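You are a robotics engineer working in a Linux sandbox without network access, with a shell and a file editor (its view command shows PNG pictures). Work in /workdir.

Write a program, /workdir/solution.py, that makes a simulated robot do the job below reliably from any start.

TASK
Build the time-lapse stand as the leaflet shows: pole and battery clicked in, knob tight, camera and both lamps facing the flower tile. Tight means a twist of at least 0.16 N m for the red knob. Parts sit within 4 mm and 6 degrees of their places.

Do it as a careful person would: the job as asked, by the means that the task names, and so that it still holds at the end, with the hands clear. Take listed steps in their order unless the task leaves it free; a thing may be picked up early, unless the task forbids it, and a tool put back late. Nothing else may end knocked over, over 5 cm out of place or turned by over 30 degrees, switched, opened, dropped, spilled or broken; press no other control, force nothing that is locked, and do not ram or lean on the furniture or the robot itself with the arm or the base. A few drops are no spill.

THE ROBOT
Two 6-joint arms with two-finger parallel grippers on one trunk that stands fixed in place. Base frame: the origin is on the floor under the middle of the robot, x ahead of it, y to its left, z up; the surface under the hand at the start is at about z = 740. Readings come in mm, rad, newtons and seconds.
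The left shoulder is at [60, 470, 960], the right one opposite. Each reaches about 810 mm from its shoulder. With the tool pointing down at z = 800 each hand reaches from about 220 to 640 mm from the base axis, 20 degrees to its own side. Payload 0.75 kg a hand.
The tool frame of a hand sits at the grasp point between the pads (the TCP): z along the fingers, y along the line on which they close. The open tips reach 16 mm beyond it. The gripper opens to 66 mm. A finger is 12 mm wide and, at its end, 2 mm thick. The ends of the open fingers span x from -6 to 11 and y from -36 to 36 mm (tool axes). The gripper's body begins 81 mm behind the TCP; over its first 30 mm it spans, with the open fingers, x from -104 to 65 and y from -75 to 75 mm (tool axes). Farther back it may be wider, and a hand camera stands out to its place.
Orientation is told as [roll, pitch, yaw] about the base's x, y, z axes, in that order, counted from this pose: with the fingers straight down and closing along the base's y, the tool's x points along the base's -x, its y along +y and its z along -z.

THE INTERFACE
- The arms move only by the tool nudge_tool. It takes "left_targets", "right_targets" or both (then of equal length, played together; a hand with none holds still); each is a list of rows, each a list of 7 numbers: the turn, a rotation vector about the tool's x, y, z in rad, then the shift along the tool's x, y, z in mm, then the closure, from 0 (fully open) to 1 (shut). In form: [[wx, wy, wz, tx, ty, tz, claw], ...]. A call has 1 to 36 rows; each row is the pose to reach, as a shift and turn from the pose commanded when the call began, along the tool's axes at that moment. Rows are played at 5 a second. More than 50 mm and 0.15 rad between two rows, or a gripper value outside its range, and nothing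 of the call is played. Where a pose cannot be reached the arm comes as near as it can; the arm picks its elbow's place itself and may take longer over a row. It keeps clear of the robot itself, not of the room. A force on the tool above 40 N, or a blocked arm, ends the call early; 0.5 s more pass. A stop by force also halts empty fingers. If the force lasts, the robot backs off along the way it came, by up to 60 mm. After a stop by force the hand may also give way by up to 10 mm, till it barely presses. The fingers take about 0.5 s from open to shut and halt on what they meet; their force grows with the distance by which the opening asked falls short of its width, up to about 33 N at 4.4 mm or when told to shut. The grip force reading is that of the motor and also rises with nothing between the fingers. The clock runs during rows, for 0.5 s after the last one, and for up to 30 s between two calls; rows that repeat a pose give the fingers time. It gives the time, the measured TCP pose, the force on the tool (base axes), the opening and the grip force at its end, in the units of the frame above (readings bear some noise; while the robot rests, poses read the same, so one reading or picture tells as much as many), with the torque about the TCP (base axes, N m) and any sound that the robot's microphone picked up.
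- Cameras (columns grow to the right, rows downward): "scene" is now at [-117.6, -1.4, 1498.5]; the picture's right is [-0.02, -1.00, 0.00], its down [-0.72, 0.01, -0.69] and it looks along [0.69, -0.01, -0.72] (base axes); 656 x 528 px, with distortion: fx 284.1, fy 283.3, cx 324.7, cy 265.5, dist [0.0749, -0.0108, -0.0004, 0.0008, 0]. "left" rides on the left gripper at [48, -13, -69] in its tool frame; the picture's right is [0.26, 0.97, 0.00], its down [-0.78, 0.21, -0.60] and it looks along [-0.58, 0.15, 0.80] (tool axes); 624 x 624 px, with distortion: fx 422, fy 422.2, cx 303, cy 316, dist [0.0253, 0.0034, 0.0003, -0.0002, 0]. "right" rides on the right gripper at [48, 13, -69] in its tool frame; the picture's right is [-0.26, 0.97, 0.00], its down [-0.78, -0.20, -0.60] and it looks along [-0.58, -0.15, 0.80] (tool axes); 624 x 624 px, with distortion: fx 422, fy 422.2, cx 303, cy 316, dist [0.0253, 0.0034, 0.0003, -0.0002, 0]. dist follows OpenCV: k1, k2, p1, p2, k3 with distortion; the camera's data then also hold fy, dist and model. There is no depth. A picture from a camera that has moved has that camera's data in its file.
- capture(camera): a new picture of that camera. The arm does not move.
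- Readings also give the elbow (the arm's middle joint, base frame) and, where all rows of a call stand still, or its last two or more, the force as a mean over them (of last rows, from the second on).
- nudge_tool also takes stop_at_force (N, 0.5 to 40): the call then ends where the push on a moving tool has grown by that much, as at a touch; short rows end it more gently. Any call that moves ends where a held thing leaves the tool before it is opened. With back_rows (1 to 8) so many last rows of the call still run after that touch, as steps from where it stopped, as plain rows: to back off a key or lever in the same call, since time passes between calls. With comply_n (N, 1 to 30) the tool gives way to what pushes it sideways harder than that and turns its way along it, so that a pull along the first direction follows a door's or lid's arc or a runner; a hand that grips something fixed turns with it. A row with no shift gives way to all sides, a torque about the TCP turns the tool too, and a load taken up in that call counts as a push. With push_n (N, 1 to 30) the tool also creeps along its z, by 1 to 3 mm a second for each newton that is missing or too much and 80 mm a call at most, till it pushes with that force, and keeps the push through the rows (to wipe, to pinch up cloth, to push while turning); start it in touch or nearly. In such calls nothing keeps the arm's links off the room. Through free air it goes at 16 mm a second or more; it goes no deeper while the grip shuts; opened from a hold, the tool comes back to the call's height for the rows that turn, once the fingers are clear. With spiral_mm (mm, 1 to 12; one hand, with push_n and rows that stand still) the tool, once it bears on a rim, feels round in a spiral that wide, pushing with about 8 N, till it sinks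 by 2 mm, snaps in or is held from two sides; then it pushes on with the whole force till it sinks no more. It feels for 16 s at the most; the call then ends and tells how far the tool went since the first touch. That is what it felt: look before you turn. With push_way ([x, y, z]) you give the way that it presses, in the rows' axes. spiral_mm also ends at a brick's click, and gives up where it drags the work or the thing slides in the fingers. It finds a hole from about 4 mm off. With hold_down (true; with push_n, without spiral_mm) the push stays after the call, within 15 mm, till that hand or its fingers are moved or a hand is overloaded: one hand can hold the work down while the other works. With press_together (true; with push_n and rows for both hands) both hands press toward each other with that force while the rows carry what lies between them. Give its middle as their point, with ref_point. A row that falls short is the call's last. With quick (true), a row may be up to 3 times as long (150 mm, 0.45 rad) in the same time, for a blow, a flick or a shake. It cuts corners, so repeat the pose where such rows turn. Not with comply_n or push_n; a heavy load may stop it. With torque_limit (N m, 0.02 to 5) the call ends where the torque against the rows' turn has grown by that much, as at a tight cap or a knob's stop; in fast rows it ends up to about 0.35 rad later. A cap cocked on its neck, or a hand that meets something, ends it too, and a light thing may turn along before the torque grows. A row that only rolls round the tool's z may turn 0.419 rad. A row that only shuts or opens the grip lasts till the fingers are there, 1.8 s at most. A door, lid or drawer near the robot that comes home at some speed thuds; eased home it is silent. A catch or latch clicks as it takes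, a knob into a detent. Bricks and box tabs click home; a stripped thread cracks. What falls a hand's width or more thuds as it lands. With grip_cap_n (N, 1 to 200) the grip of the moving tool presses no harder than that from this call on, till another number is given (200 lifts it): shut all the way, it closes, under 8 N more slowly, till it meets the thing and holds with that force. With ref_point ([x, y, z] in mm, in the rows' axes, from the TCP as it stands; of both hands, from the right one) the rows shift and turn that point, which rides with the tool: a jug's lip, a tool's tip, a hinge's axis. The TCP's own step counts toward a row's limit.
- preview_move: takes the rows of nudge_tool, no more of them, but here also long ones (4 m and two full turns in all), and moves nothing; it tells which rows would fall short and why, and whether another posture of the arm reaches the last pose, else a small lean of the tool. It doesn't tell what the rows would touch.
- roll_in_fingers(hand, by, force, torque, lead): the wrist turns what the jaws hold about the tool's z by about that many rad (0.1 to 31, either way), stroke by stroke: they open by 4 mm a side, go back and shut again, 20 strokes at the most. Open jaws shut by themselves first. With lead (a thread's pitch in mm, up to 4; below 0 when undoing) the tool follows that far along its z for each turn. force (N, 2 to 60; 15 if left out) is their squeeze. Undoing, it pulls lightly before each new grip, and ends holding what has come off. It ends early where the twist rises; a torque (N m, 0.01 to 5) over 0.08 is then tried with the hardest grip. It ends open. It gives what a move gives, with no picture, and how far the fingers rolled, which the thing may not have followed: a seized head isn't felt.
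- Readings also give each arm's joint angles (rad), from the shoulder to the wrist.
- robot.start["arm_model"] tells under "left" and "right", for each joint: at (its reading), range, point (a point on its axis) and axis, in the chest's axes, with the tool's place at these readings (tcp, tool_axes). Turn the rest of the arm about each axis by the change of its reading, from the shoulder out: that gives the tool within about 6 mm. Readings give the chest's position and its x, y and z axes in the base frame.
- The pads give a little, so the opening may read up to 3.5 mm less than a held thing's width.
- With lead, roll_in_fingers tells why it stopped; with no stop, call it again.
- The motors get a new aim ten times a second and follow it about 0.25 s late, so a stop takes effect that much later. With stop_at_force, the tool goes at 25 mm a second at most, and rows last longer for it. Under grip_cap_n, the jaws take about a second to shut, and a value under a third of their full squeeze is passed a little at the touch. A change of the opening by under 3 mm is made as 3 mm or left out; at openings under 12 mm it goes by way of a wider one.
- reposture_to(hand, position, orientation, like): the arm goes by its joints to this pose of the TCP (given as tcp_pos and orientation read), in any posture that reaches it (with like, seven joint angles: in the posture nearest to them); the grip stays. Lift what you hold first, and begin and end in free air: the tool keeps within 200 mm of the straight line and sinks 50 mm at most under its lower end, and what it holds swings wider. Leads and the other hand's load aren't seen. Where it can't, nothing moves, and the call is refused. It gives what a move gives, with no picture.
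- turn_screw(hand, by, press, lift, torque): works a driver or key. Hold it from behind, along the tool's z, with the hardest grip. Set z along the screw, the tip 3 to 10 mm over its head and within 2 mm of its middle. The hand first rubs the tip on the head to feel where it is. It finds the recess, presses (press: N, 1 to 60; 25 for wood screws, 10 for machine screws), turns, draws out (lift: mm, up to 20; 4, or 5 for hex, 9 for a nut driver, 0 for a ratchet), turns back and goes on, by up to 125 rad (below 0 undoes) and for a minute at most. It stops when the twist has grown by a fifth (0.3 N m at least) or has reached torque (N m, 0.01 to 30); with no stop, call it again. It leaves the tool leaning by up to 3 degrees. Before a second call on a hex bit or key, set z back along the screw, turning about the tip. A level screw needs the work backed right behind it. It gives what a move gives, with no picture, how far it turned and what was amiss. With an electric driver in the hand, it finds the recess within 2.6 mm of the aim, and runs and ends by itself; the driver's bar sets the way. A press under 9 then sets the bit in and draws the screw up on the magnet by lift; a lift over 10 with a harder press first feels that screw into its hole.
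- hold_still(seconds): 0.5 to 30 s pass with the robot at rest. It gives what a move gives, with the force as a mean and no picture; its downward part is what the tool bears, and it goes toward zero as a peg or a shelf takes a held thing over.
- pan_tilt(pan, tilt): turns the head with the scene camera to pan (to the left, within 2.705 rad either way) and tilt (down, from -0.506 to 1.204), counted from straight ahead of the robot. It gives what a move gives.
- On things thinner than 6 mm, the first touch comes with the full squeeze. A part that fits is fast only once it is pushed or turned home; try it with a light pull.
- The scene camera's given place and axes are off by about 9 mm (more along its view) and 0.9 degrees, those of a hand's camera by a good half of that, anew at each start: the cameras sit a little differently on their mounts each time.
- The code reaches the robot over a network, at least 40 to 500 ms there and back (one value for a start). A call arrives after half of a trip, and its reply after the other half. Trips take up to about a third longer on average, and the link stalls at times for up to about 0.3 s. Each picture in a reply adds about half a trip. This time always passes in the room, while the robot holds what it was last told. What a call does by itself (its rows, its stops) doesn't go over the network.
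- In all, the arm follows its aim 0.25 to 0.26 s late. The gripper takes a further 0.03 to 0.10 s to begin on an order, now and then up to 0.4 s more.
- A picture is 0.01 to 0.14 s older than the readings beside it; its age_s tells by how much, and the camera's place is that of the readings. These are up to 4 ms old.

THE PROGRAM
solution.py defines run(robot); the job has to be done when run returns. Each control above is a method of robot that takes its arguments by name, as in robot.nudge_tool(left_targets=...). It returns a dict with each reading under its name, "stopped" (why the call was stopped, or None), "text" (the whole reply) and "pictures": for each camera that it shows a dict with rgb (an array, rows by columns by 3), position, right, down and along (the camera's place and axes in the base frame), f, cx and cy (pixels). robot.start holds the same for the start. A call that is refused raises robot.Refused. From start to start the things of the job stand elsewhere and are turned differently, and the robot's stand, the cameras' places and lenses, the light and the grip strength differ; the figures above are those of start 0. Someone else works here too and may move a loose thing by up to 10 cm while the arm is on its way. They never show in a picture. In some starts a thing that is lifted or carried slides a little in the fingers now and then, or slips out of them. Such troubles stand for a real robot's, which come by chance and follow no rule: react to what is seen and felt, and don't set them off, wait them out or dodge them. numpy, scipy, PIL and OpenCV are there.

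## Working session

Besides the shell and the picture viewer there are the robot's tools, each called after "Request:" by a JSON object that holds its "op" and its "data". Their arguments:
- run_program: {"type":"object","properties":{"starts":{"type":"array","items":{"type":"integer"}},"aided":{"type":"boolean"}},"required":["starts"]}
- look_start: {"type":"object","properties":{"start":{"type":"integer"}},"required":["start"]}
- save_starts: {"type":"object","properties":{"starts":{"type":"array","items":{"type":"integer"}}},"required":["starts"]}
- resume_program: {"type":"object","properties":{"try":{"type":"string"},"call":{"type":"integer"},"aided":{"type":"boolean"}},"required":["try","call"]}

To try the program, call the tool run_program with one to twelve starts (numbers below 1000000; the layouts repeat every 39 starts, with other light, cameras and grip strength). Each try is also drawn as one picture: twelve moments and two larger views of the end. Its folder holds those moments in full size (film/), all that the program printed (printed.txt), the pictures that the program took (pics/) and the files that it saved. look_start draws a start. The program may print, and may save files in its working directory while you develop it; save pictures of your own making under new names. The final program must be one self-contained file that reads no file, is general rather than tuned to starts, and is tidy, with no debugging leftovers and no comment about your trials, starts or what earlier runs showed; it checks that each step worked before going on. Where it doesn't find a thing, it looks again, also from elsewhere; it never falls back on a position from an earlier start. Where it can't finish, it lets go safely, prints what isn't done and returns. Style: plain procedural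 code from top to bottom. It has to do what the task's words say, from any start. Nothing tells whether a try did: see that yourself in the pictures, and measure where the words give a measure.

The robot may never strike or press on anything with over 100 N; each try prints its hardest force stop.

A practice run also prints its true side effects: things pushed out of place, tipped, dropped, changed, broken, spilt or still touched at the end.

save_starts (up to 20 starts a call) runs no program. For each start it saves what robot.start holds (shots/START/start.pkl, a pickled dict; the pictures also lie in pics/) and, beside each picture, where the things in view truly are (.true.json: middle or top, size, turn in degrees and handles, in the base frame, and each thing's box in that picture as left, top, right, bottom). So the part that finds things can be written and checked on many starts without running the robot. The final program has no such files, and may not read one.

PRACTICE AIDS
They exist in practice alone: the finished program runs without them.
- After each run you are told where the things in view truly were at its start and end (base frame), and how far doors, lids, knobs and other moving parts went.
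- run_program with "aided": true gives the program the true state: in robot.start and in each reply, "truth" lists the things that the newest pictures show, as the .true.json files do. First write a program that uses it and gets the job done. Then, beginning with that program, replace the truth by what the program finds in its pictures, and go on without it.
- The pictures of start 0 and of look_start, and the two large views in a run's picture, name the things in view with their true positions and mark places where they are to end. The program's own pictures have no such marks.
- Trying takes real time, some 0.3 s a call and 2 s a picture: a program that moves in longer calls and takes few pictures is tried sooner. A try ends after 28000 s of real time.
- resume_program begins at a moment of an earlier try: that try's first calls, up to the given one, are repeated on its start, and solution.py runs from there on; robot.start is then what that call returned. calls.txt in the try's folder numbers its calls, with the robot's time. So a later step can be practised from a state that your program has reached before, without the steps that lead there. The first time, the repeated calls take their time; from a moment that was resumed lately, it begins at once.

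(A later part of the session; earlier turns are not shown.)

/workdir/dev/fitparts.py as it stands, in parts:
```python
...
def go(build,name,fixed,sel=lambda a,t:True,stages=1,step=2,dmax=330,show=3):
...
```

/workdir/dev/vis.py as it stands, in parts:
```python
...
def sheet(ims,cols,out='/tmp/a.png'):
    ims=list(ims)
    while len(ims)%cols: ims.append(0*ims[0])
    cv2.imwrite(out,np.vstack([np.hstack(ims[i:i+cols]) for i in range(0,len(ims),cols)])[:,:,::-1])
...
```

```bash
cd /workdir/dev; cat kin.py ex.py vis.py
```

```text
import numpy as np, pickle
from scipy.spatial.transform import Rotation as Rot
R0=np.diag([-1.,1,-1])
SH={'left':np.array([60.,470,960]),'right':np.array([60.,-470,960])}
SG={'left':np.array([-1.,1,1,-1,1,-1]),'right':np.ones(6)}
LO=np.array([-3.05433,-1.81514,0.03491,-3.05433,-1.8326,-3.05433]); HI=np.array([3.05433,1.22173,3.10669,3.05433,2.19911,3.05433])
L1=np.hypot(300,59.55); A1=np.arctan2(59.55,300); L2=300.; L3=199.7
def Rz(a): c,s=np.cos(a),np.sin(a); return np.array([[c,-s,0],[s,c,0],[0,0,1.]])
def Ry(a): c,s=np.cos(a),np.sin(a); return np.array([[c,0,s],[0,1,0],[-s,0,c]])
def Rx(a): c,s=np.cos(a),np.sin(a); return np.array([[1,0,0],[0,c,-s],[0,s,c]])
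def T(R=np.eye(3),p=(0,0,0)):
    M=np.eye(4); M[:3,:3]=R; M[:3,3]=p; return M
def inv(M): return T(M[:3,:3].T,-M[:3,:3].T@M[:3,3])
def fk(h,q,full=False):
    q=np.asarray(q)*SG[h]
    Ra=Rz(q[0]); R1=Ra@Ry(q[1]); e=SH[h]+R1@[59.55,0,300]
    R2=R1@Ry(q[2]); w=e+R2@[0,0,L2]
    R3=R2@Rz(q[3]); R4=R3@Ry(q[4]); R=R4@Rz(q[5])
    M=T(R,w+R[:,2]*L3)
    if full: return M,[SH[h],SH[h],e,w,w,w],[np.array([0,0,1.]),R1[:,1],R2[:,1],R2[:,2],R3[:,1],R[:,2]]
    return M
def ik(h,M,margin=0.03):
    w=M[:3,3]-M[:3,2]*L3-SH[h]
    a=np.arctan2(w[1],w[0]); r=np.hypot(w[0],w[1]); d=np.hypot(r,w[2])
    c=(d*d-L1*L1-L2*L2)/(2*L1*L2)
    if abs(c)>1: return []
    b=np.arccos(c); q1=np.arctan2(r,w[2])-np.arctan2(L2*np.sin(b),L1+L2*np.cos(b))-A1; q2=b+A1
    W=(Rz(a)@Ry(q1+q2)).T@M[:3,:3]
    out=[]
    for s in (1,-1):
        q4=s*np.arccos(np.clip(W[2,2],-1,1)); q3=np.arctan2(s*W[1,2],s*W[0,2]); q5=np.arctan2(s*W[2,1],-s*W[2,0])
        q=np.array([a,q1,q2,q3,q4,q5])*SG[h]
        if (q>LO+margin).all() and (q<HI-margin).all(): out.append(q)
    return out
def joints(r,h): return np.delete(np.array(r[h+'_joint angles'],float),2)
def pose(r,h): return T(Rot.from_euler('xyz',r[h+'_orientation']).as_matrix()@R0,r[h+'_tcp_pos'])
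def campose(p):
    R=Rot.from_matrix(np.array([p['right'],p['down'],p['along']]).T).as_matrix()
    return T(R,p['position'])
if __name__=='__main__':
    np.set_printoptions(precision=4,suppress=True,linewidth=150)
    for s in range(4):
        d=pickle.load(open(f'/workdir/shots/{s}/start.pkl','rb'))
        for h in SH:
            q=np.delete(d['arm_model'][h]['at'],2); M=fk(h,q); P=pose(d,h)
            print(M[:3,3]-P[:3,3],Rot.from_matrix(M[:3,:3]@P[:3,:3].T).as_rotvec(),ik(h,P)[0]-q)
            C=inv(P)@campose(d['pictures'][h]); print('   ',C[:3].ravel())
import sys; sys.path.insert(0,'/workdir/dev')
from kin import *
import pickle, cv2
np.set_printoptions(precision=1,suppress=True,linewidth=170)
CAM={'left':T(Rot.from_matrix([[0.2563,-0.7762,-0.576],[0.9666,0.2057,0.1527],[0,-0.596,0.803]]).as_matrix(),[48.3,-12.6,-69.7]),
     'right':T(Rot.from_matrix([[-0.2563,-0.7762,-0.576],[0.9666,-0.2057,-0.1527],[0,-0.596,0.803]]).as_matrix(),[48.3,12.6,-69.7])}
class X:
    def __init__(s,robot):
        s.robot=robot; s.r=robot.start; s.cmd={h:pose(s.r,h) for h in SH}; s.claw={h:0. for h in SH}; s.log=[]
        s.truth=robot.start.get('truth')
    def thing(s,n,k=0): return [t for t in s.truth if t['name']==n][k]
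    def rows(s,h,Ms,claw=None,quiet=False,**kw):
        if claw is not None: s.claw[h]=claw
        for i in range(0,len(Ms),36):
            rows=[]
            for M in Ms[i:i+36]:
                D=inv(s.cmd[h])@M
                rows.append([float(v) for v in [*Rot.from_matrix(D[:3,:3]).as_rotvec(),*D[:3,3],s.claw[h]]])
            s.r=s.robot.nudge_tool(**{h+'_targets':rows},**kw)
            s.cmd[h]=Ms[i:i+36][-1]
        if not quiet: s.say(h)
        return s.r
    def say(s,h):
        P=pose(s.r,h); M=s.cmd[h]
        print('%.1f'%s.r['time'],h[0],'at',P[:3,3],'err',P[:3,3]-M[:3,3],np.degrees(Rot.from_matrix(P[:3,:3]@M[:3,:3].T).as_rotvec()),'F',s.r[h+'_wrist_force'],'M',s.r[h+'_moment'],'w',s.r[h+'_width'],s.r[h+'_gripper_force'],s.r['stopped'] or '')
    def line(s,h,M,claw=None,step=40,ang=0.13,**kw):
        A=s.cmd[h]; w=Rot.from_matrix(A[:3,:3].T@M[:3,:3]).as_rotvec(); t=M[:3,3]-A[:3,3]
        n=int(max(np.linalg.norm(w)/ang,np.linalg.norm(t)/step))+1
        return s.rows(h,[T(A[:3,:3]@Rot.from_rotvec(w*k/n).as_matrix(),A[:3,3]+t*k/n) for k in range(1,n+1)],claw,**kw)
    def jmove(s,h,M,**kw):
        q0=joints(s.r,h); qs=ik(h,M)
        if not qs: print('unreachable'); return None
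        q=min(qs,key=lambda q:np.abs(q-q0).max())
        q0=min(ik(h,s.cmd[h],0) or [q0],key=lambda q:np.abs(q-q0).max())
        for n in range(1,200):
            Ms=[fk(h,q0+(q-q0)*k/n) for k in range(n+1)]
            D=[inv(a)@b for a,b in zip(Ms,Ms[1:])]
            if max(np.linalg.norm(d[:3,3]) for d in D)<45 and max(Rot.from_matrix(d[:3,:3]).magnitude() for d in D)<0.14: break
        return s.rows(h,Ms[1:],**kw)
    def shot(s,h,tag=''):
        c=s.robot.capture(camera=h); r=s.r
        s.log.append(dict(h=h,tag=tag,pic=c['pictures'][h],truth=c.get('truth'),q=joints(r,h) if h in SH else None,r={k:v for k,v in r.items() if k!='pictures'}))
    def save(s): pickle.dump(s.log,open('log.pkl','wb'))
def tool(az,tilt,roll,p):
    "fingers point toward azimuth az, tilted by tilt from straight down; roll 0: camera on the underside"
    return T(Rz(np.radians(az))@Ry(np.pi-np.radians(tilt))@Rz(np.radians(roll)),p)
def view(h,target,az,el,d,spin=0):
    "camera looks at target toward azimuth az, down by el"
    a,e=np.radians([az,el])
    R=Rz(a)@Ry(np.pi/2+e)@Rz(np.radians(spin))@Ry(np.radians(36))
    C=T(R)@CAM[h]
    return T(R,np.array(target)-d*C[:3,2]-C[:3,3])
def lowest(M):
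    pts=np.array([[x,y,z,1] for x in(-104,65) for y in(-75,75) for z in(-81,-130)]+[[x,y,16,1] for x in (-6,11) for y in(-36,36)]+[[60,y,-55,1] for y in(-25,25)])
    return (pts@M.T)[:,2].min()
import sys; sys.path.insert(0,'/workdir/dev')
from kin import *
import cv2
from types import SimpleNamespace as NS
def app(M,P): return P@M[:3,:3].T+M[:3,3]
def unit(v): return v/np.maximum(np.linalg.norm(v,axis=-1,keepdims=True),1e-9)
def twist(x): return T(cv2.Rodrigues(np.asarray(x[:3],float))[0],x[3:])
def untwist(M): return np.r_[Rot.from_matrix(M[:3,:3]).as_rotvec(),M[:3,3]]
def prism(poly,z0,z1,mat,r=0.,smooth=False,M=np.eye(4),solid=True,hole=False,top=None,drawn=True):
    rings=np.array([np.c_[poly,[z0]*len(poly)],np.c_[poly if top is None else top,[z1]*len(poly)]],float)
    rings=app(M,rings); up=M[:3,2]
    side=unit(np.cross(np.roll(rings[0],-1,0)-rings[0],rings[1]-rings[0]))
    N=np.r_[side,[-up,up]]; d=(N*np.r_[rings[0],rings[:,0]]).sum(1)
    return NS(rings=rings,planes=np.c_[N,d],mat=mat,r=r,smooth=smooth,solid=solid,hole=hole,drawn=drawn)
def rect(x0,x1,y0,y1): return [(x0,y0),(x1,y0),(x1,y1),(x0,y1)]
def box(x,y,sx,sy,z0,z1,mat,**k):
    return [prism([(x-sx/2,y-sy/2),(x+sx/2,y-sy/2),(x+sx/2,y+sy/2),(x-sx/2,y+sy/2)],z0,z1,mat,**k)]
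def frame(x,y,sx,sy,w,z0,z1,mat):
    return sum([box(x+s*(sx+w)/2,y,w,sy+2*w,z0,z1,mat)+box(x,y+s*(sy+w)/2,sx,w,z0,z1,mat) for s in(-1,1)],[])
def cyl(x,y,rad,z0,z1,mat,n=24,ph=0.,smooth=True,**k):
    a=np.arange(n)*2*np.pi/n+ph
    return [prism(np.c_[x+rad*np.cos(a),y+rad*np.sin(a)],z0,z1,mat,smooth=smooth,**k)]
def inside(m,P,pad=0.):
    if not len(P): return np.zeros(0,bool)
    return (np.maximum.reduceat(P@m.planes[:,:3].T-m.planes[:,3],m.first,1)<pad).any(1)
def model(solids,step=2.5,counts=None):
    m=NS(solids=solids); pl=[s.planes for s in solids if s.solid and not s.hole]
    m.planes=np.vstack(pl); m.first=np.cumsum([0]+[len(p) for p in pl[:-1]])
    rows=[]; m.counts=[]; up=np.array([0,0,1.])
    for i,s in enumerate(solids):
        if not s.drawn: continue
        N=s.planes[:,:3]; k=len(N)-2; sg=-1 if s.hole else 1
        core=s.rings-s.r*np.array([[np.linalg.solve(N[[(j-1)%k,j,k+e]],np.ones(3)) for j in range(k)] for e in (0,1)]) if s.r else s.rings
        for j in range(k):
            for A,B,n1,n2,sm in [(core[0,j],core[0,(j+1)%k],sg*N[j],N[k],0),(core[1,j],core[1,(j+1)%k],sg*N[j],N[k+1],0),(core[0,j],core[1,j],sg*N[(j-1)%k],sg*N[j],s.smooth)]:
                L=np.linalg.norm(B-A)
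                c=counts[len(m.counts)] if counts else int(round(L/step/(1 if L<80 else 1.6))) or int(s.smooth and not sm)
                m.counts.append(c)
                for u in (np.arange(c)+.5)/max(c,1):
                    rows.append(np.r_[A+u*(B-A),(B-A)/L,n1,n2,s.r,sm,i,s.hole or not s.solid])
    E=np.array(rows); m.P,m.t,m.n1,m.n2=E[:,:3],E[:,3:6],E[:,6:9],E[:,9:12]; m.r,m.smooth,m.sid=E[:,12],E[:,13]>0,E[:,14].astype(int)
    S=m.P+m.r[:,None]*(m.n1+m.n2)/(1+(m.n1*m.n2).sum(1))[:,None]
    a,b,c=[inside(m,S+0.12*(u*m.n1+v*m.n2)) for u,v in[(1,-1),(-1,1),(1,1)]]
    square=np.abs((m.n1*m.n2).sum(1))<0.1
    m.concave=square&c&(a^b)&(m.r==0)
    m.ok=(E[:,15]>0)|np.where(square,~(a|b|c),~c)|m.concave
    m.n1,m.n2=np.where((m.concave&b)[:,None],m.n1,np.where((m.concave&a)[:,None],-m.n1,m.n1)),np.where((m.concave&b)[:,None],-m.n2,m.n2)
    m.mid=(m.P.min(0)+m.P.max(0))/2; m.rad=np.linalg.norm(m.P-m.mid,axis=1).max()+m.r.max()
    return m
def blocked(m,eye,P,pad=0.):
    "rays from eye to P, in the model's frame"
    D=(P-eye)@m.planes[:,:3].T; h=m.planes[:,3]+pad-m.planes[:,:3]@eye
    t=h/np.where(np.abs(D)<1e-9,1e-9,D)
    a=np.maximum.reduceat(np.where(D<0,t,0),m.first,1); b=np.minimum.reduceat(np.where(D>=0,t,1),m.first,1)
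    return (np.maximum(a,0)<np.minimum(b,1)).any(1)
def project(pic,P):
    z=np.maximum(P[...,2],1.); x,y=P[...,0]/z,P[...,1]/z; r=np.minimum(x*x+y*y,3.); k1,k2,p1,p2=pic['dist'][:4]
    k=1+r*(k1+k2*r)
    return np.stack([pic['f']*(x*k+2*p1*x*y+p2*(r+2*x*x))+pic['cx'],pic['fy']*(y*k+2*p2*x*y+p1*(r+2*y*y))+pic['cy']],-1)
def prep(pic):
    if 'img' not in pic: pic['img']=cv2.GaussianBlur(pic['rgb'].astype(np.float32),(0,0),0.6)
    return pic['img']
def sample(img,uv):
    uv=uv.astype(np.float32); sh=uv.shape[:-1]; uv=uv.reshape(sh[0],-1,2)
    return cv2.remap(img,uv[...,0],uv[...,1],cv2.INTER_LINEAR,borderMode=cv2.BORDER_REPLICATE).reshape(*sh,-1)
def surface(m,eye,idx=slice(None)):
    P,n1,n2,t=m.P[idx],m.n1[idx],m.n2[idx],m.t[idx]
    v=unit(eye-P); f1,f2=(n1*v).sum(1),(n2*v).sum(1); sil=(f1>0)!=(f2>0)
    out=unit(n1+n2); side=unit(np.cross(t,v)); side*=np.sign((side*out).sum(1))[:,None]
    way=np.where(sil[:,None],side,out)
    return P+m.r[idx,None]*way,way,sil,f1,f2
def edges(m,M,pic,others=()):
    eye=inv(M)[:3,3]; S,way,sil,f1,f2=surface(m,eye)
    ok=m.ok&np.where(m.concave,(f1>0)&(f2>0),sil|((f1>0)&(f2>0)&~m.smooth))
    C=app(M,S); uv=project(pic,C); H,W=pic['rgb'].shape[:2]
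    ok&=(C[:,2]>15)&(uv>4).all(1)&(uv[:,0]<W-5)&(uv[:,1]<H-5)&(np.abs((unit(eye-S)*m.t).sum(1))<0.97)
    i=np.flatnonzero(ok)
    lift=0.25+0.45*m.r[i]
    i=i[~blocked(m,eye,S[i]+lift[:,None]*unit(m.n1[i]+m.n2[i]))]
    for o,Mo,pad in others:
        I=inv(Mo); i=i[~blocked(o,I[:3,3],app(I,C[i]*0.995),pad)]
    return NS(i=i,S=S[i],sil=sil[i],way=way[i],t=m.t[i],w=np.where(sil[i],1,np.where(m.r[i]>1.2,0.1,0.6))*np.where(m.concave[i],0.3,1))
def image_edges(e,M,pic):
    C=app(M,e.S); uv=project(pic,C); d=unit(project(pic,C+0.3*e.t@M[:3,:3].T)-uv); n=np.c_[d[:,1],-d[:,0]]
    n*=np.where(((project(pic,C+0.3*e.way@M[:3,:3].T)-uv)*n).sum(1)<0,-1,1)[:,None]
    return C,uv,n,d
def profiles(pic,uv,n,d,reach):
    s=np.arange(-reach-1,reach+1.01,0.5)
    p=sample(prep(pic),uv[:,None,None]+s[None,:,None,None]*n[:,None,None]+np.array([-1.5,0,1.5])[None,None,:,None]*d[:,None,None]).mean(2)
    g=np.sqrt(((p[:,4:]-p[:,:-4])**2).mean(2))
    return s[2:-2],g,8/np.sqrt((p[:,4:]+p[:,:-4]).mean(2)/2+8)
def peaks(s,g,gain):
    pk=(g[:,1:-1]>=g[:,:-2])&(g[:,1:-1]>g[:,2:])
    off=0.25*(g[:,:-2]-g[:,2:])/np.minimum(g[:,:-2]-2*g[:,1:-1]+g[:,2:],-1e-6)
    g=g*gain; st=g[:,1:-1]; st=pk*st**2/(st**2+5.**2)*np.sqrt(st/np.maximum(g.max(1,keepdims=True),1e-6))
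    return s[1:-1]+np.clip(off,-.5,.5),st
def jac(pic,C,n,M,c):
    "pixels along n per turn about c and shift, both in the model's axes"
    a=pic['f']/C[:,2:]*np.c_[n,-(n*C[:,:2]).sum(1)/C[:,2]]@M[:3,:3]
    return np.c_[np.cross((C-M[:3,3])@M[:3,:3]-c,a),a]
def about(x,c): return T(p=c)@twist(x)@T(p=-np.asarray(c))
def refine(m,M,pic,others=(),sigmas=(5,3,2,1.2,0.8),prior=(0.15,15)):
    M0=M; W=np.diag(1/np.repeat(prior,3)**2); H=np.zeros((6,6)); x0=np.zeros(6); sc=0
    for sg in sigmas:
        e=edges(m,M,pic,others)
        if len(e.i)<8: return NS(M=M,H=H,score=0,n=0)
        C,uv,n,d=image_edges(e,M,pic); pos,st=peaks(*profiles(pic,uv,n,d,int(2.5*sg+1.5))); J=jac(pic,C,n,M,m.mid); x=np.zeros(6)
        for _ in range(5):
            k=st*np.exp(-0.5*((pos-(J@x)[:,None])/sg)**2); tot=k.sum(1); r=(k*pos).sum(1)/(tot+1e-9); w=e.w*tot/(tot+0.15)
            H=J.T@(w[:,None]*J)/sg**2
            x=np.linalg.solve(H+W,J.T@(w*r)/sg**2-W@x0)
        x0+=x; M=M@about(x,m.mid); sc=(e.w*np.minimum(k.max(1)*1.5,1)).sum()/e.w.sum()
    return NS(M=M,H=H,score=sc,n=len(e.i),e=e,r=r-J@x,w=w)
def oriented(pic,spread):
    key='ori%d'%spread
    if key not in pic:
        im=cv2.GaussianBlur(np.sqrt(prep(pic)+8)*16,(0,0),0.8); gx,gy=cv2.Sobel(im,5,1,0)/4,cv2.Sobel(im,5,0,1)/4
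        a,b,c=(gx*gx).mean(2),(gx*gy).mean(2),(gy*gy).mean(2); mag=a+c; ang=0.5*np.arctan2(2*b,a-c); st=mag/(mag+25)
        K=cv2.getStructuringElement(cv2.MORPH_ELLIPSE,(2*spread+1,)*2); out=[]
        for k in range(12):
            o=(st*np.cos(ang-k*np.pi/12)**16).astype(np.float32); o=cv2.GaussianBlur(cv2.dilate(o,K),(0,0),spread/2+.3)
            out.append(o-0.7*cv2.blur(o,(41,41)))
        pic[key]=np.array(out)
    return pic[key]
def search(m,M,pic,Ms,others=(),spread=3,most=150):
    e=edges(m,M,pic,others)
    if len(e.i)<8: return np.zeros(len(Ms))
    k=np.flatnonzero(e.w>0.4); k=k[np.linspace(0,len(k)-1,min(most,len(k))).astype(int)]
    S,t=e.S[k],e.t[k]; O=oriented(pic,spread)
    C=S@Ms[:,:3,:3].transpose(0,2,1)+Ms[:,None,:3,3]; uv=project(pic,C); d=project(pic,C+t@Ms[:,:3,:3].transpose(0,2,1))-uv
    b=np.round(np.arctan2(d[...,0],-d[...,1])*12/np.pi).astype(int)%12
    u,v=np.round(uv).astype(int).transpose(2,0,1); ins=(u>=0)&(v>=0)&(u<O.shape[2])&(v<O.shape[1])
    return (O[b,v*ins,u*ins]*ins).mean(1)
def wobble(m,M,pic,others=(),deg=7,roll=5,scale=0.06):
    c=app(M,m.mid); g=np.radians(np.arange(-deg,deg+.01,0.7))
    X=np.array([[a,b,r] for a in g for b in g for r in np.radians(np.linspace(-roll,roll,5))])
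    Ms=np.tile(np.eye(4),(len(X),1,1)); Ms[:,:3,:3]=Rot.from_rotvec(X).as_matrix()
    Ms=np.concatenate([T(p=c*s)@Ms@M for s in (-scale,0,scale)])
    sc=search(m,M,pic,Ms,others,4); best=None; taken=[]
    for i in np.argsort(-sc)[:200]:
        if any(np.abs(X[i%len(X)]-X[j%len(X)])[:2].max()<0.02 for j in taken): continue
        taken.append(i); f=refine(m,Ms[i],pic,others,(6,4,3,2,1.2,0.8))
        if best is None or f.score*f.n**.3>best.score*best.n**.3: best=f
        if len(taken)>=3: break
    return best
def draw(pic,items,crop=None,size=624,others=()):
    im=np.clip(255*(pic['rgb']/200.)**0.6,0,255).astype(np.uint8); H,W=im.shape[:2]
    pts=[project(pic,app(M,edges(m,M,pic,others).S)) for m,M in items]
    x0,y0,s=0,0,max(H,W)
    if crop is not None and len(pts[0]):
        a,b=pts[0].min(0),pts[0].max(0); s=(b-a).max()+2*crop; x0,y0=(a+b)/2-s/2
    k=size/s
    im=cv2.warpAffine(im,np.array([[k,0,-k*x0],[0,k,-k*y0]]),(size,size),flags=cv2.INTER_CUBIC)
    for j,p in enumerate(pts):
        for u,v in p: cv2.circle(im,(int((u-x0)*k*16),int((v-y0)*k*16)),14,[(0,255,0),(255,0,255),(0,255,255),(255,255,0),(255,0,0),(0,0,255)][j%6],-1,cv2.LINE_AA,4)
    return im[::-1,::-1].copy() if H==W else im
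def sheet(ims,cols,out='/tmp/a.png'):
    ims=list(ims)
    while len(ims)%cols: ims.append(0*ims[0])
    cv2.imwrite(out,np.vstack([np.hstack(ims[i:i+cols]) for i in range(0,len(ims),cols)])[:,:,::-1])
def load(run): return pickle.load(open(f'/workdir/runs/{run}/log.pkl','rb'))
def shape_fit(build,par,free,views,step=2.5,rounds=(2,1.5,1,.8,.8),others=lambda v:()):
    "views: list of NS(pic,M). fits the shape's numbers and each view's pose"
    par=dict(par)
    for sg in rounds:
        m=model(build(**par),step); ms=[model(build(**{**par,k:par[k]+0.02}),step,m.counts) for k in free]
        A=np.eye(len(free))*0.5; b=np.zeros(len(free))
        for v in views:
            f=refine(m,v.M,v.pic,others(v),(sg*1.5,sg,sg)); v.M=f.M; v.score=f.score
            if not f.n: continue
            C,uv,n,d=image_edges(f.e,f.M,v.pic); J=jac(v.pic,C,n,f.M,m.mid); eye=inv(f.M)[:3,3]
            S0=surface(m,eye,f.e.i)[0]
            K=np.array([((surface(o,eye,f.e.i)[0]-S0)*J[:,3:]).sum(1)/0.02 for o in ms]).T
            w=f.w[:,None]; G=np.linalg.solve(J.T@(w*J)+1e-3*np.eye(6),J.T@(w*K)); K=K-J@G
            A+=K.T@(w*K); b+=K.T@(f.w*f.r)
        x=np.linalg.solve(A,b)
        for k,d in zip(free,x): par[k]+=d
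    sd=np.sqrt(np.diag(np.linalg.inv(A)))*0.5
    print(', '.join('%s=%.2f(%.2f)'%(k,par[k],s) for k,s in zip(free,sd)),'| scores',np.round([v.score for v in views],2))
    return par,model(build(**par),step)
```

```bash
cd /workdir/dev; cat mods.py calib.py fitparts.py; cat ../solution.py
```

```text
from vis import *
from ex import CAM
import inspect
np.set_printoptions(precision=2,suppress=True,linewidth=170)
def defaults(f): return {k:v.default for k,v in inspect.signature(f).parameters.items()}
def fingers(w):
    out=[]
    for s in (1,-1):
        f=lambda a,b:sorted([s*(w/2+a),s*(w/2+b)])
        out+=[prism(rect(-22.8,22.2,*f(5.9,29.9)),-48.6,15.8,'f',top=rect(-0.5,9.5,*f(0,1.6))),prism(rect(-26,27,*f(6,33)),-64,-47,'f',drawn=False)]
    return out
_F={}
def fmodel(w):
    w=round(w)
    if w not in _F: m=model(fingers(w),1.5); m.ok&=m.P[:,2]>-44; _F[w]=m
    return _F[w]
def mount(pics,h):
    m=fmodel(66); M=inv(CAM[h]); g=np.arange(-12,12.1,1.5); best=None
    Ms=np.array([T(p=[a,b,c])@M for a in g for b in g for c in np.arange(-21,22,3)])
    sc=sum(search(m,M,p,Ms,spread=4) for p in pics)
    for p in pics:
        for i in np.argsort(-sc)[:2]:
            f=refine(m,Ms[i],p,prior=(0.004,6))
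            if best is None or f.score>best.score: best=f
    return best.M
def prepare(run):
    L=load(run)
    for h in SH:
        ls=[l for l in L if l['h']==h and l['r'][h+'_width']>64]
        if not ls: continue
        M=mount([l['pic'] for l in ls[:4]],h)
        for l in L:
            if l['h']==h: l['mount']=M; l['occ']=[(fmodel(l['r'][h+'_width']),M,0.8)]
    for l in L: tidy(l['pic'])
    return L
def tidy(p):
    for k in list(p):
        if k.startswith('ori'): del p[k]
def true_pose(L,name,k=0):
    t=[t for t in L[0]['r']['truth'] if t['name']==name] or [t for l in L for t in l['truth'] or [] if t['name']==name]
    return t[k]
def base(W=250,D=190,H=18,r=3.4,ty=-40,ti=57.6,tw=4.4,th=4,lx=102,ly=-40,li=19,lw=4.4,lh=18,py=65,pi=26.8,pw=4.4,ph=26,bx=78,by=65,bl=57,bi=27,bw=4.4,bh=12):
    return box(0,0,W,D,0,H,'dark',r=r)+frame(0,ty,ti,ti,tw,H,H+th,'m')+frame(lx,ly,li,li,lw,H,H+lh,'m')+frame(-lx,ly,li,li,lw,H,H+lh,'m')+frame(0,py,pi,pi,pw,H,H+ph,'m')+frame(bx,by,bl,bi,bw,H,H+bh,'o')
from mods import *
BASE=model(base(H=20,r=4,ti=57.3,tw=4.75,li=18.5,lw=4.8,pi=26.5,pw=4.8,bl=56.5,bi=26.5,bw=4.8),3)
SD=np.r_[np.radians([.7,.7,.7,2.5,2.5,2.5]),[.005]*3,8,5,1.5,[.005]*3,1.5,1.5,1.5]
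def tooltrue(h,q,x): return T(p=SH[h])@twist(x[6:12])@T(p=-SH[h])@fk(h,q+x[:6])@twist(x[12:18])
def calibrate(L,B):
    from scipy.optimize import least_squares
    for h in SH:
        obs=[]
        for l in L:
            if l['tag']=='stand base' and l['h']==h and len(obs)<10:
                f=wobble(BASE,inv(campose(l['pic']))@B,l['pic'],l['occ']); tidy(l['pic'])
                if f.score>0.85: obs.append((l['q'],B@inv(f.M)@l['mount']))
        s=least_squares(lambda x:np.r_[x/SD,np.concatenate([untwist(inv(tooltrue(h,q,x))@M)/([.003]*3+[1]*3) for q,M in obs])],np.zeros(18),x_scale=SD)
        for l in L:
            if l['h']==h: l['C']=tooltrue(h,l['q'],s.x)@inv(l['mount'])
if __name__=='__main__':
    A=[]
    for run in ['006_start30','006_start16','008_start16','008_start19']:
        L=prepare(run); t=true_pose(L,'stand base'); B=T(Rz(np.radians(t['yaw'])),t['centre'][:2]+[740]); calibrate(L,B)
        for i,l in enumerate(L):
            l['pic'].pop('img',None)
            if l['tag'] not in('finger','hand','stand base'): A.append(dict(run=run,i=i,pic=l['pic'],C=l['C'],tag=l['tag'],h=l['h'],mount=l['mount'],truth=L[0]['r']['truth']+[t for t in l['truth'] if t['name']=='little camera']))
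    pickle.dump(A,open('/tmp/partviews.pkl','wb'))
from mods import *
A=pickle.load(open('/tmp/partviews.pkl','rb'))
def pole(w=26,z1=142,t=16,z2=164,sr=4,H=174,r=0.8): return box(0,0,w,w,0,z1,'m',r=r)+box(0,0,t,t,z1-3,z2,'m',r=r)+cyl(0,0,sr,z2-2,H,'m',n=12)
def lamp(w=18,zs=84,hy=-6,hz=92,ang=0.55,hw=44,hd=14,hh=30,r=1.2,r2=2,fw=40,fh=26,ft=0.8):
    M=T(Rx(ang),[0,hy,hz])
    return box(0,0,w,w,0,zs,'d',r=r)+box(0,0,hw,hd,-hh/2,hh/2,'d',r=r2,M=M)+box(0,-hd/2,fw,2*ft,-fh/2,fh/2,'c',M=M)
def boom(hi=16.5,hw=7.5,hh=22,aw=20,ah=18,a0=0,ty=-105,tx=58,tl=42,tw=4.5,th=12,fz=4,tailw=20,tailh=8,tail=65,py=53,pr=4,H=38,hr=13,t0=0):
    return frame(0,0,hi,hi,hw,0,hh,'d')+[prism(rect(-aw/2,aw/2,ty+tl/2+tw-1,-hi/2-1),a0,ah,'d',r=1),prism(rect(-tailw/2,tailw/2,hi/2+1,tail),0,tailh,'d',r=1)]+frame(0,ty,tx,tl,tw,t0,th,'d')+box(0,ty,tx,tl,t0,fz,'d')+cyl(0,ty,hr,fz-.01,fz,'x',n=8,ph=np.pi/8,smooth=False,hole=True)+cyl(0,py,pr,tailh-1,H,'m',n=12)
def camera(w=56,d=40,z0=10,z1=36,r=4,lr=11,sw=47,sd=31,st=0.6): return box(0,0,w,d,z0,z1,'g',r=r)+cyl(0,0,lr,0,z0+1,'d')+box(0,0,sw,sd,z1-1,z1+st,'w')
def weight(R=19,H=20,hr=4.5): return cyl(0,0,R,0,H,'m',n=32)+cyl(0,0,hr,H-.01,H,'x',n=12,hole=True)
def battery(w=56,d=26,H=36,r=3): return box(0,0,w,d,0,H,'o',r=r)
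def tile(w=56,H=16,r=0.5): return box(0,0,w,w,0,H,'w',r=r)
def knob(R=19.5,lr=5,c=15.5,z0=13,H=25,hub=9,r=1):
    return cyl(0,0,hub,0,z0+1,'r',n=16)+cyl(0,0,c,z0,H,'r',r=r)+sum([cyl((R-lr)*np.cos(a),(R-lr)*np.sin(a),lr,z0,H,'r',n=12,r=r) for a in np.arange(6)*np.pi/3],[])
def board1(W=190,D=240,H=6,px=-45,py=70,pi=27,pw=4,ph=14,lx=50,l1=68,l2=-12,li=19,lw=4,lh=14): return box(0,0,W,D,0,H,'w')+frame(px,py,pi,pi,pw,H,H+ph,'w')+frame(lx,l1,li,li,lw,H,H+lh,'w')+frame(lx,l2,li,li,lw,H,H+lh,'w')
def board2(W=200,D=240,H=6,x=45,dx=19,y=70,w=10,l=40,h=11): return box(0,0,W,D,0,H,'w')+box(x-dx,y,w,l,H,H+h,'w')+box(x+dx,y,w,l,H,H+h,'w')
def go(build,name,fixed,sel=lambda a,t:True,stages=1,step=2,dmax=330,show=3):
    par=defaults(build); m=model(build(**par),step); views=[]
    lo,hi=(m.P-m.r[:,None]).min(0),(m.P+m.r[:,None]).max(0)
    for a in A:
        seen=[]
        for t in a['truth']:
            if t['name']!=name or not sel(a,t) or t['centre'] in seen: continue
            seen.append(t['centre']); best=None; occ=[(fmodel(66),a['mount'],0.8)]
            for sg in ((1,-1) if t['tilt'] else (1,)):
                M=inv(a['C'])@T(Rz(np.radians(t['yaw']))@Rx(sg*np.radians(t['tilt'])),t['centre'])@T(p=-(lo+hi)/2)
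                if np.linalg.norm(app(M,m.mid))>dmax or len(edges(m,M,a['pic'],occ).i)<0.7*len(edges(m,M,{**a['pic'],'f':100,'fy':100}).i): continue
                f=wobble(m,M,a['pic'],occ,deg=1.4,roll=0,scale=0); tidy(a['pic'])
                if best is None or f.score>best.score: best=f
            if best and best.score>0.35: views.append(NS(pic=a['pic'],M=best.M,occ=occ))
    free=[k for k in par if k not in fixed]; print(name,end=': ')
    par,m=shape_fit(build,par,free,views,step,(3,3,2,2,1.5,1),lambda v:v.occ)
    top=np.percentile([v.score for v in views],70); views=[v for v in views if v.score>top-0.15]
    par,m=shape_fit(build,par,free,views,step,(1.5,1,.8,.8),lambda v:v.occ)
    views.sort(key=lambda v:np.linalg.norm(app(v.M,m.mid)))
    return [draw(v.pic,[(m,v.M)],8,380,v.occ) for v in views[:show]]
if __name__=='__main__':
    ims=go(pole,'square pole',['w','r'])+go(lamp,'little lamp',['hw','r','r2'],show=4)+go(boom,'camera boom',['ty'],show=3)+go(camera,'little camera',['w'],show=2)
    sheet(ims,4)
import sys; sys.path.insert(0,'/workdir/dev')
from ex import *
def run(robot):
    x=X(robot)
    x.jmove('right',tool(30,0,0,[280,-330,1050]),quiet=True)
    x.jmove('left',tool(-30,0,0,[280,330,1050]),quiet=True)
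    for h,sg in (('left',1),('right',-1)):
        x.jmove(h,tool(0,70,0,[560,sg*470,1150]),quiet=True)
        for c in (0,0.3,0.6,1,0):
            x.rows(h,[x.cmd[h]]*2,claw=c,quiet=True); x.shot(h,'finger')
    # the left hand seen by the right
    x.jmove('left',tool(-90,0,0,[330,120,1000]),quiet=True)
    x.jmove('right',view('right',[330,120,1070],75,0,300),quiet=True)
    for az in (-90,-45,0,45,90):
        x.jmove('left',tool(az,0,0,[330,120,1000]),quiet=True); x.shot('right','hand')
    x.jmove('left',tool(-60,70,0,[330,20,1050]),quiet=True); x.shot('right','hand')
    x.jmove('left',tool(-30,0,0,[280,400,1050]),quiet=True)
    c=np.array(x.thing('little camera')['centre'])
    for az,el,d in [(20,80,190),(20,60,200),(50,60,200),(-10,60,200),(20,40,260),(-20,40,260),(20,25,300)]:
        M=view('right',c,az,el,d)
        if lowest(M)>790 and x.jmove('right',M,quiet=True): x.shot('right','little camera')
    b=np.array(x.thing('stand base')['centre']); rng=np.random.default_rng(0)
    x.jmove('right',tool(30,0,0,[280,-400,1050]),quiet=True)
    for h,sg in (('left',1),('right',-1)):
        n=0
        while n<22:
            M=view(h,b+[*rng.uniform(-50,50,2),0],rng.uniform(-180,180),rng.uniform(35,90),rng.uniform(220,380),rng.uniform(-180,180))
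            qs=[q for q in ik(h,M,0.1) if abs(q[3])<1.5 and q[4]>0.3]
            if not qs or lowest(M)<860 or M[0,3]>520 or M[2,2]>-0.55 or M[1,3]>80+b[1]: continue
            x.jmove(h,M,quiet=True); x.shot(h,'stand base'); x.log[-1]['cmd']=x.cmd[h]; n+=1
        x.jmove(h,tool(-30*sg,0,0,[280,sg*400,1050]),quiet=True)
    x.save()
```

```bash
cd /workdir; ls /tmp/partviews.pkl; cat dev/mont.py; cat shots/0/pics/000_scene.true.json | head -c 3500; ls shots/0/pics; ls runs/008_start21 runs/008_start21/pics | head -30
```

```text
/tmp/partviews.pkl
import sys
import numpy as np
from PIL import Image
# usage: mont.py out cols scale rot180 files...
out=sys.argv[1]; cols=int(sys.argv[2]); sc=float(sys.argv[3]); rot=int(sys.argv[4]); gam=1.0
fs=sys.argv[5:]
if fs[0].startswith('g='): gam=float(fs[0][2:]); fs=fs[1:]
ims=[]
for f in fs:
    im=Image.open(f).convert('RGB')
    if rot: im=im.rotate(180)
    im=im.resize((int(im.width*sc),int(im.height*sc)),Image.LANCZOS)
    if gam!=1: im=Image.fromarray((255*(np.array(im)/255.)**gam).astype(np.uint8))
    ims.append(im)
w=max(i.width for i in ims); h=max(i.height for i in ims)
rows=(len(ims)+cols-1)//cols
M=Image.new('RGB',(w*cols,h*rows))
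for k,im in enumerate(ims): M.paste(im,((k%cols)*w,(k//cols)*h))
M.save(out)
{"time_s": 0.0, "things": [{"name": "stand base", "centre": [415.0, -11.0, 763.0], "size": [250.0, 190.0, 46.0], "yaw": -89.0, "tilt": 0, "foot_top_z": [740.0, 786.0], "box": [283, 285, 369, 342]}, {"name": "flower tile", "centre": [305.0, -213.0, 754.0], "size": [56.0, 56.0, 16.0], "yaw": -110.0, "tilt": 0, "foot_top_z": [746.0, 762.0], "box": [384, 330, 408, 355]}, {"name": "camera boom", "centre": [479.0, -193.0, 765.0], "size": [67.0, 196.0, 38.0], "yaw": -86.0, "tilt": 0, "foot_top_z": [746.0, 784.0], "box": [370, 269, 397, 321]}, {"name": "counterweight", "centre": [321.0, 266.0, 756.0], "size": [38.0, 38.0, 20.0], "yaw": 87.0, "tilt": 0, "foot_top_z": [746.0, 766.0], "box": [222, 333, 238, 348]}, {"name": "little camera", "centre": [682.0, -246.0, 758.0], "size": [56.0, 40.0, 37.0], "yaw": 0.0, "tilt": 0, "foot_top_z": [740.0, 777.0], "box": [379, 244, 392, 258]}, {"name": "little lamp", "centre": [439.0, 257.0, 764.0], "size": [44.0, 31.0, 108.0], "yaw": 67.0, "tilt": 81, "foot_top_z": [733.0, 796.0], "box": [222, 296, 258, 311]}, {"name": "little lamp", "centre": [440.0, 167.0, 755.0], "size": [44.0, 31.0, 108.0], "yaw": 89.0, "tilt": 82, "foot_top_z": [732.0, 778.0], "box": [263, 292, 278, 321]}, {"name": "orange battery", "centre": [389.0, 260.0, 759.0], "size": [56.0, 26.0, 36.0], "yaw": -155.0, "tilt": 90, "foot_top_z": [746.0, 772.0], "box": [228, 309, 245, 331]}, {"name": "square pole", "centre": [490.0, 299.0, 833.0], "size": [26.0, 26.0, 174.0], "yaw": -95.0, "tilt": 0, "foot_top_z": [746.0, 920.0], "box": [215, 260, 236, 297]}, {"name": "red knob", "centre": [345.0, 175.0, 758.0], "size": [39.0, 34.0, 25.0], "yaw": 26.0, "tilt": 0, "foot_top_z": [746.0, 771.0], "box": [255, 324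, 269, 337]}, {"name": "pole and lamp board", "centre": [416.0, 259.0, 750.0], "size": [190.0, 240.0, 20.0], "yaw": -94.0, "tilt": 0, "foot_top_z": [740.0, 760.0], "box": [195, 285, 276, 353]}, {"name": "boom and camera board", "centre": [408.0, -265.0, 748.0], "size": [200.0, 240.0, 17.0], "yaw": -90.0, "tilt": 0, "foot_top_z": [740.0, 757.0], "box": [369, 284, 450, 350]}, {"name": "camera stand leaflet", "centre": [746.0, 109.0, 873.0], "size": [420.0, 193.0, 265.0], "yaw": -108.0, "tilt": 0, "foot_top_z": [740.0, 1005.0], "box": [233, 170, 352, 273]}]}000_left.json
000_left.png
000_left.true.json
000_right.json
000_right.png
000_right.true.json
000_scene.json
000_scene.png
000_scene.true.json
runs/008_start21:
calls.txt
film
film.png
log.pkl
pics
printed.txt
solution.py

runs/008_start21/pics:
000_left.json
000_left.png
000_right.json
000_right.png
000_scene.json
000_scene.png
006_left.json
006_left.png
008_left.json
008_left.png
010_left.json
010_left.png
013_left.json
013_left.png
015_left.json
015_left.png
019_right.json
019_right.png
021_right.json
021_right.png
```

View /workdir/start0/pics/000_scene.png

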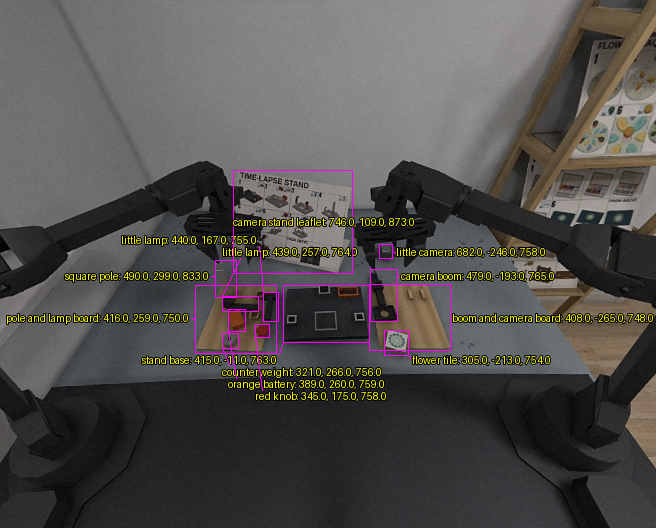

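```bash
cd /workdir/dev; cat > /tmp/f2.py <<'E'
import sys; sys.path.insert(0,'/workdir/dev')
from fitparts import *
ims=go(weight,'counterweight',[],show=2)+go(battery,'orange battery',[],show=3)+go(tile,'flower tile',['w'],show=3)+go(knob,'red knob',['r'],show=4,step=1.5)
sheet(ims,4)
E
time python /tmp/f2.py
```

```text
counterweight: R=18.78(0.47), H=20.32(0.52), hr=4.63(0.12) | scores [0.91 0.96 0.97 0.9  0.85 0.83 0.93 0.92 0.91 0.87 0.86]
R=18.82(0.48), H=20.31(0.51), hr=4.64(0.12) | scores [0.91 0.95 0.96 0.89 0.82 0.82 0.93 0.89 0.91 0.87 0.86]
orange battery: w=56.51(0.56), d=24.96(0.26), H=36.15(0.36), r=0.03(0.17) | scores [0.9  0.89 0.92 0.93 0.96 0.83 0.59 0.97 0.9  0.98 0.9  0.94 0.9  0.88 0.95 0.95 0.97 0.96]
w=56.50(0.56), d=25.00(0.26), H=36.15(0.36), r=0.31(0.18) | scores [0.87 0.88 0.88 0.93 0.96 0.82 0.95 0.89 0.97 0.89 0.92 0.89 0.85 0.95 0.93 0.96 0.96]
flower tile: H=16.03(0.22), r=1.34(0.19) | scores [1.   1.   0.99 1.   1.   0.96]
H=16.38(0.22), r=2.53(0.21) | scores [0.98 1.   0.98 1.   1.   0.96]
red knob: R=23.09(0.39), lr=6.84(0.11), c=18.71(0.32), z0=12.63(0.39), H=28.40(0.49), hub=11.41(0.38) | scores [0.96 0.93 0.92 0.88 0.9  0.87 0.93 0.9  0.89 0.9  0.88]
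R=23.74(0.38), lr=7.07(0.11), c=19.21(0.31), z0=13.76(0.34), H=29.87(0.48), hub=11.35(0.33) | scores [0.93 0.89 0.88 0.84 0.86 0.82 0.88 0.83 0.83 0.86 0.8 ]
real	0m29.466s
user	0m30.352s
sys	0m0.972s
```

View /tmp/a.png

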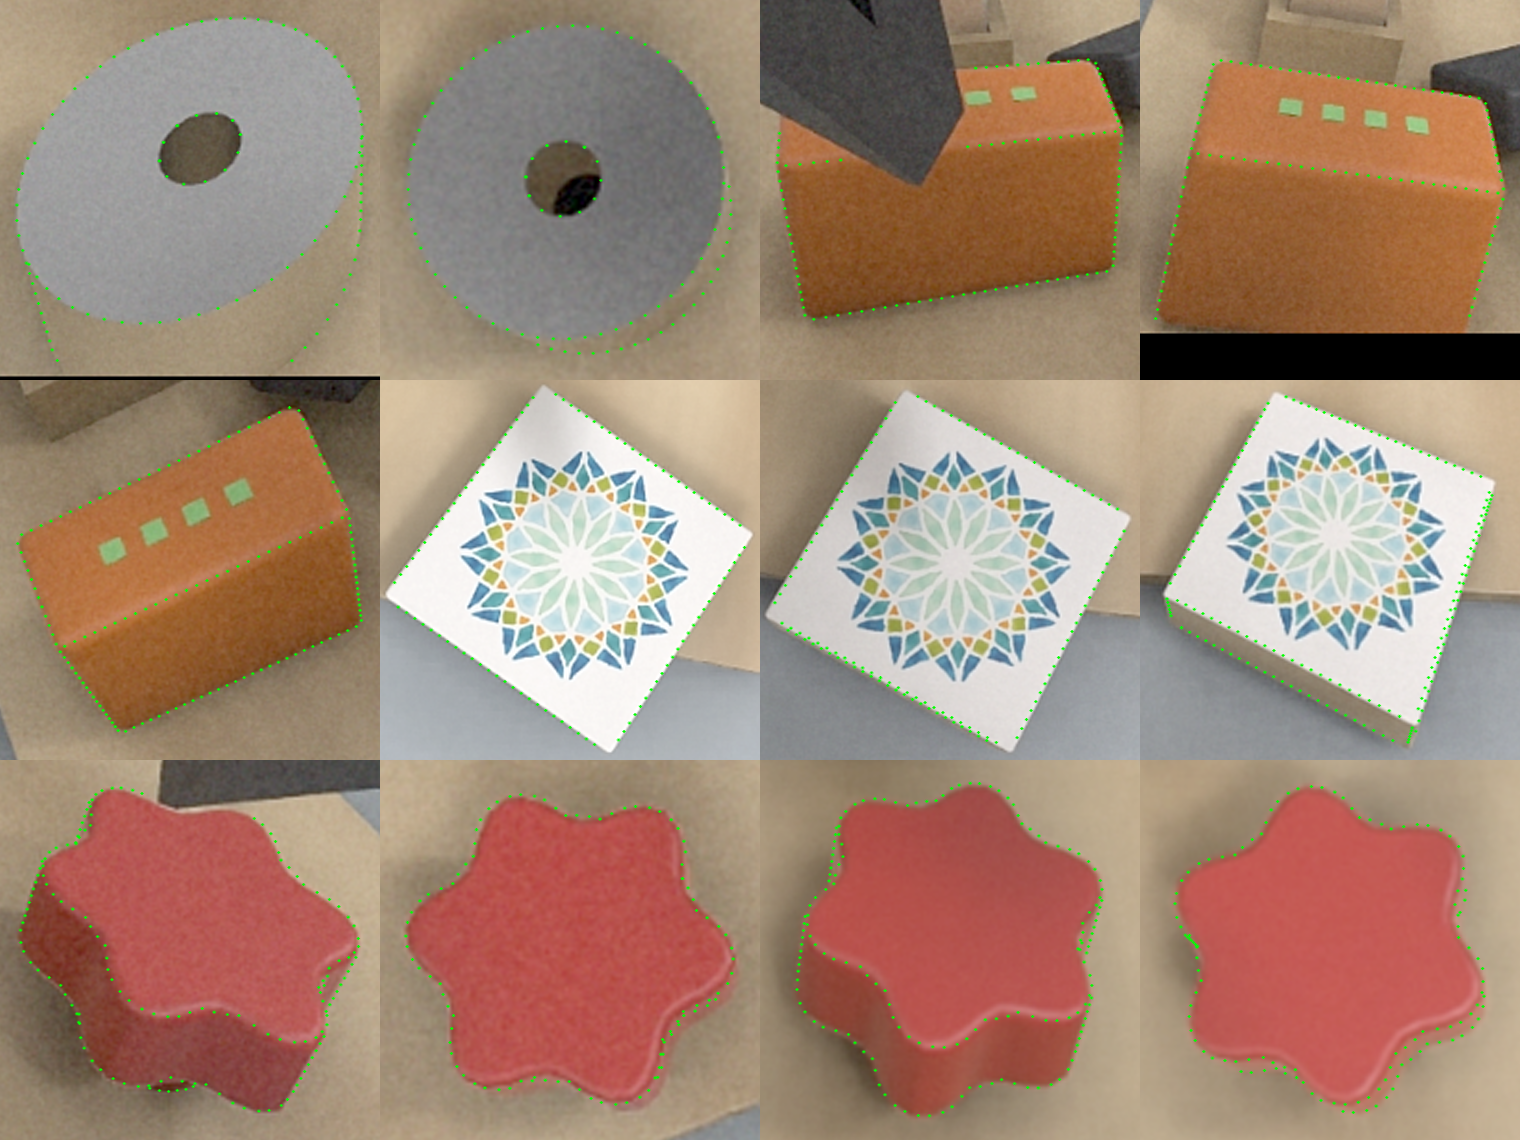

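```bash
cd /workdir; python dev/mont.py /tmp/a.png 8 0.32 1 $(for s in $(seq 0 38); do echo shots/$s/pics/000_left.png; done)
```

```text
(no output)
```

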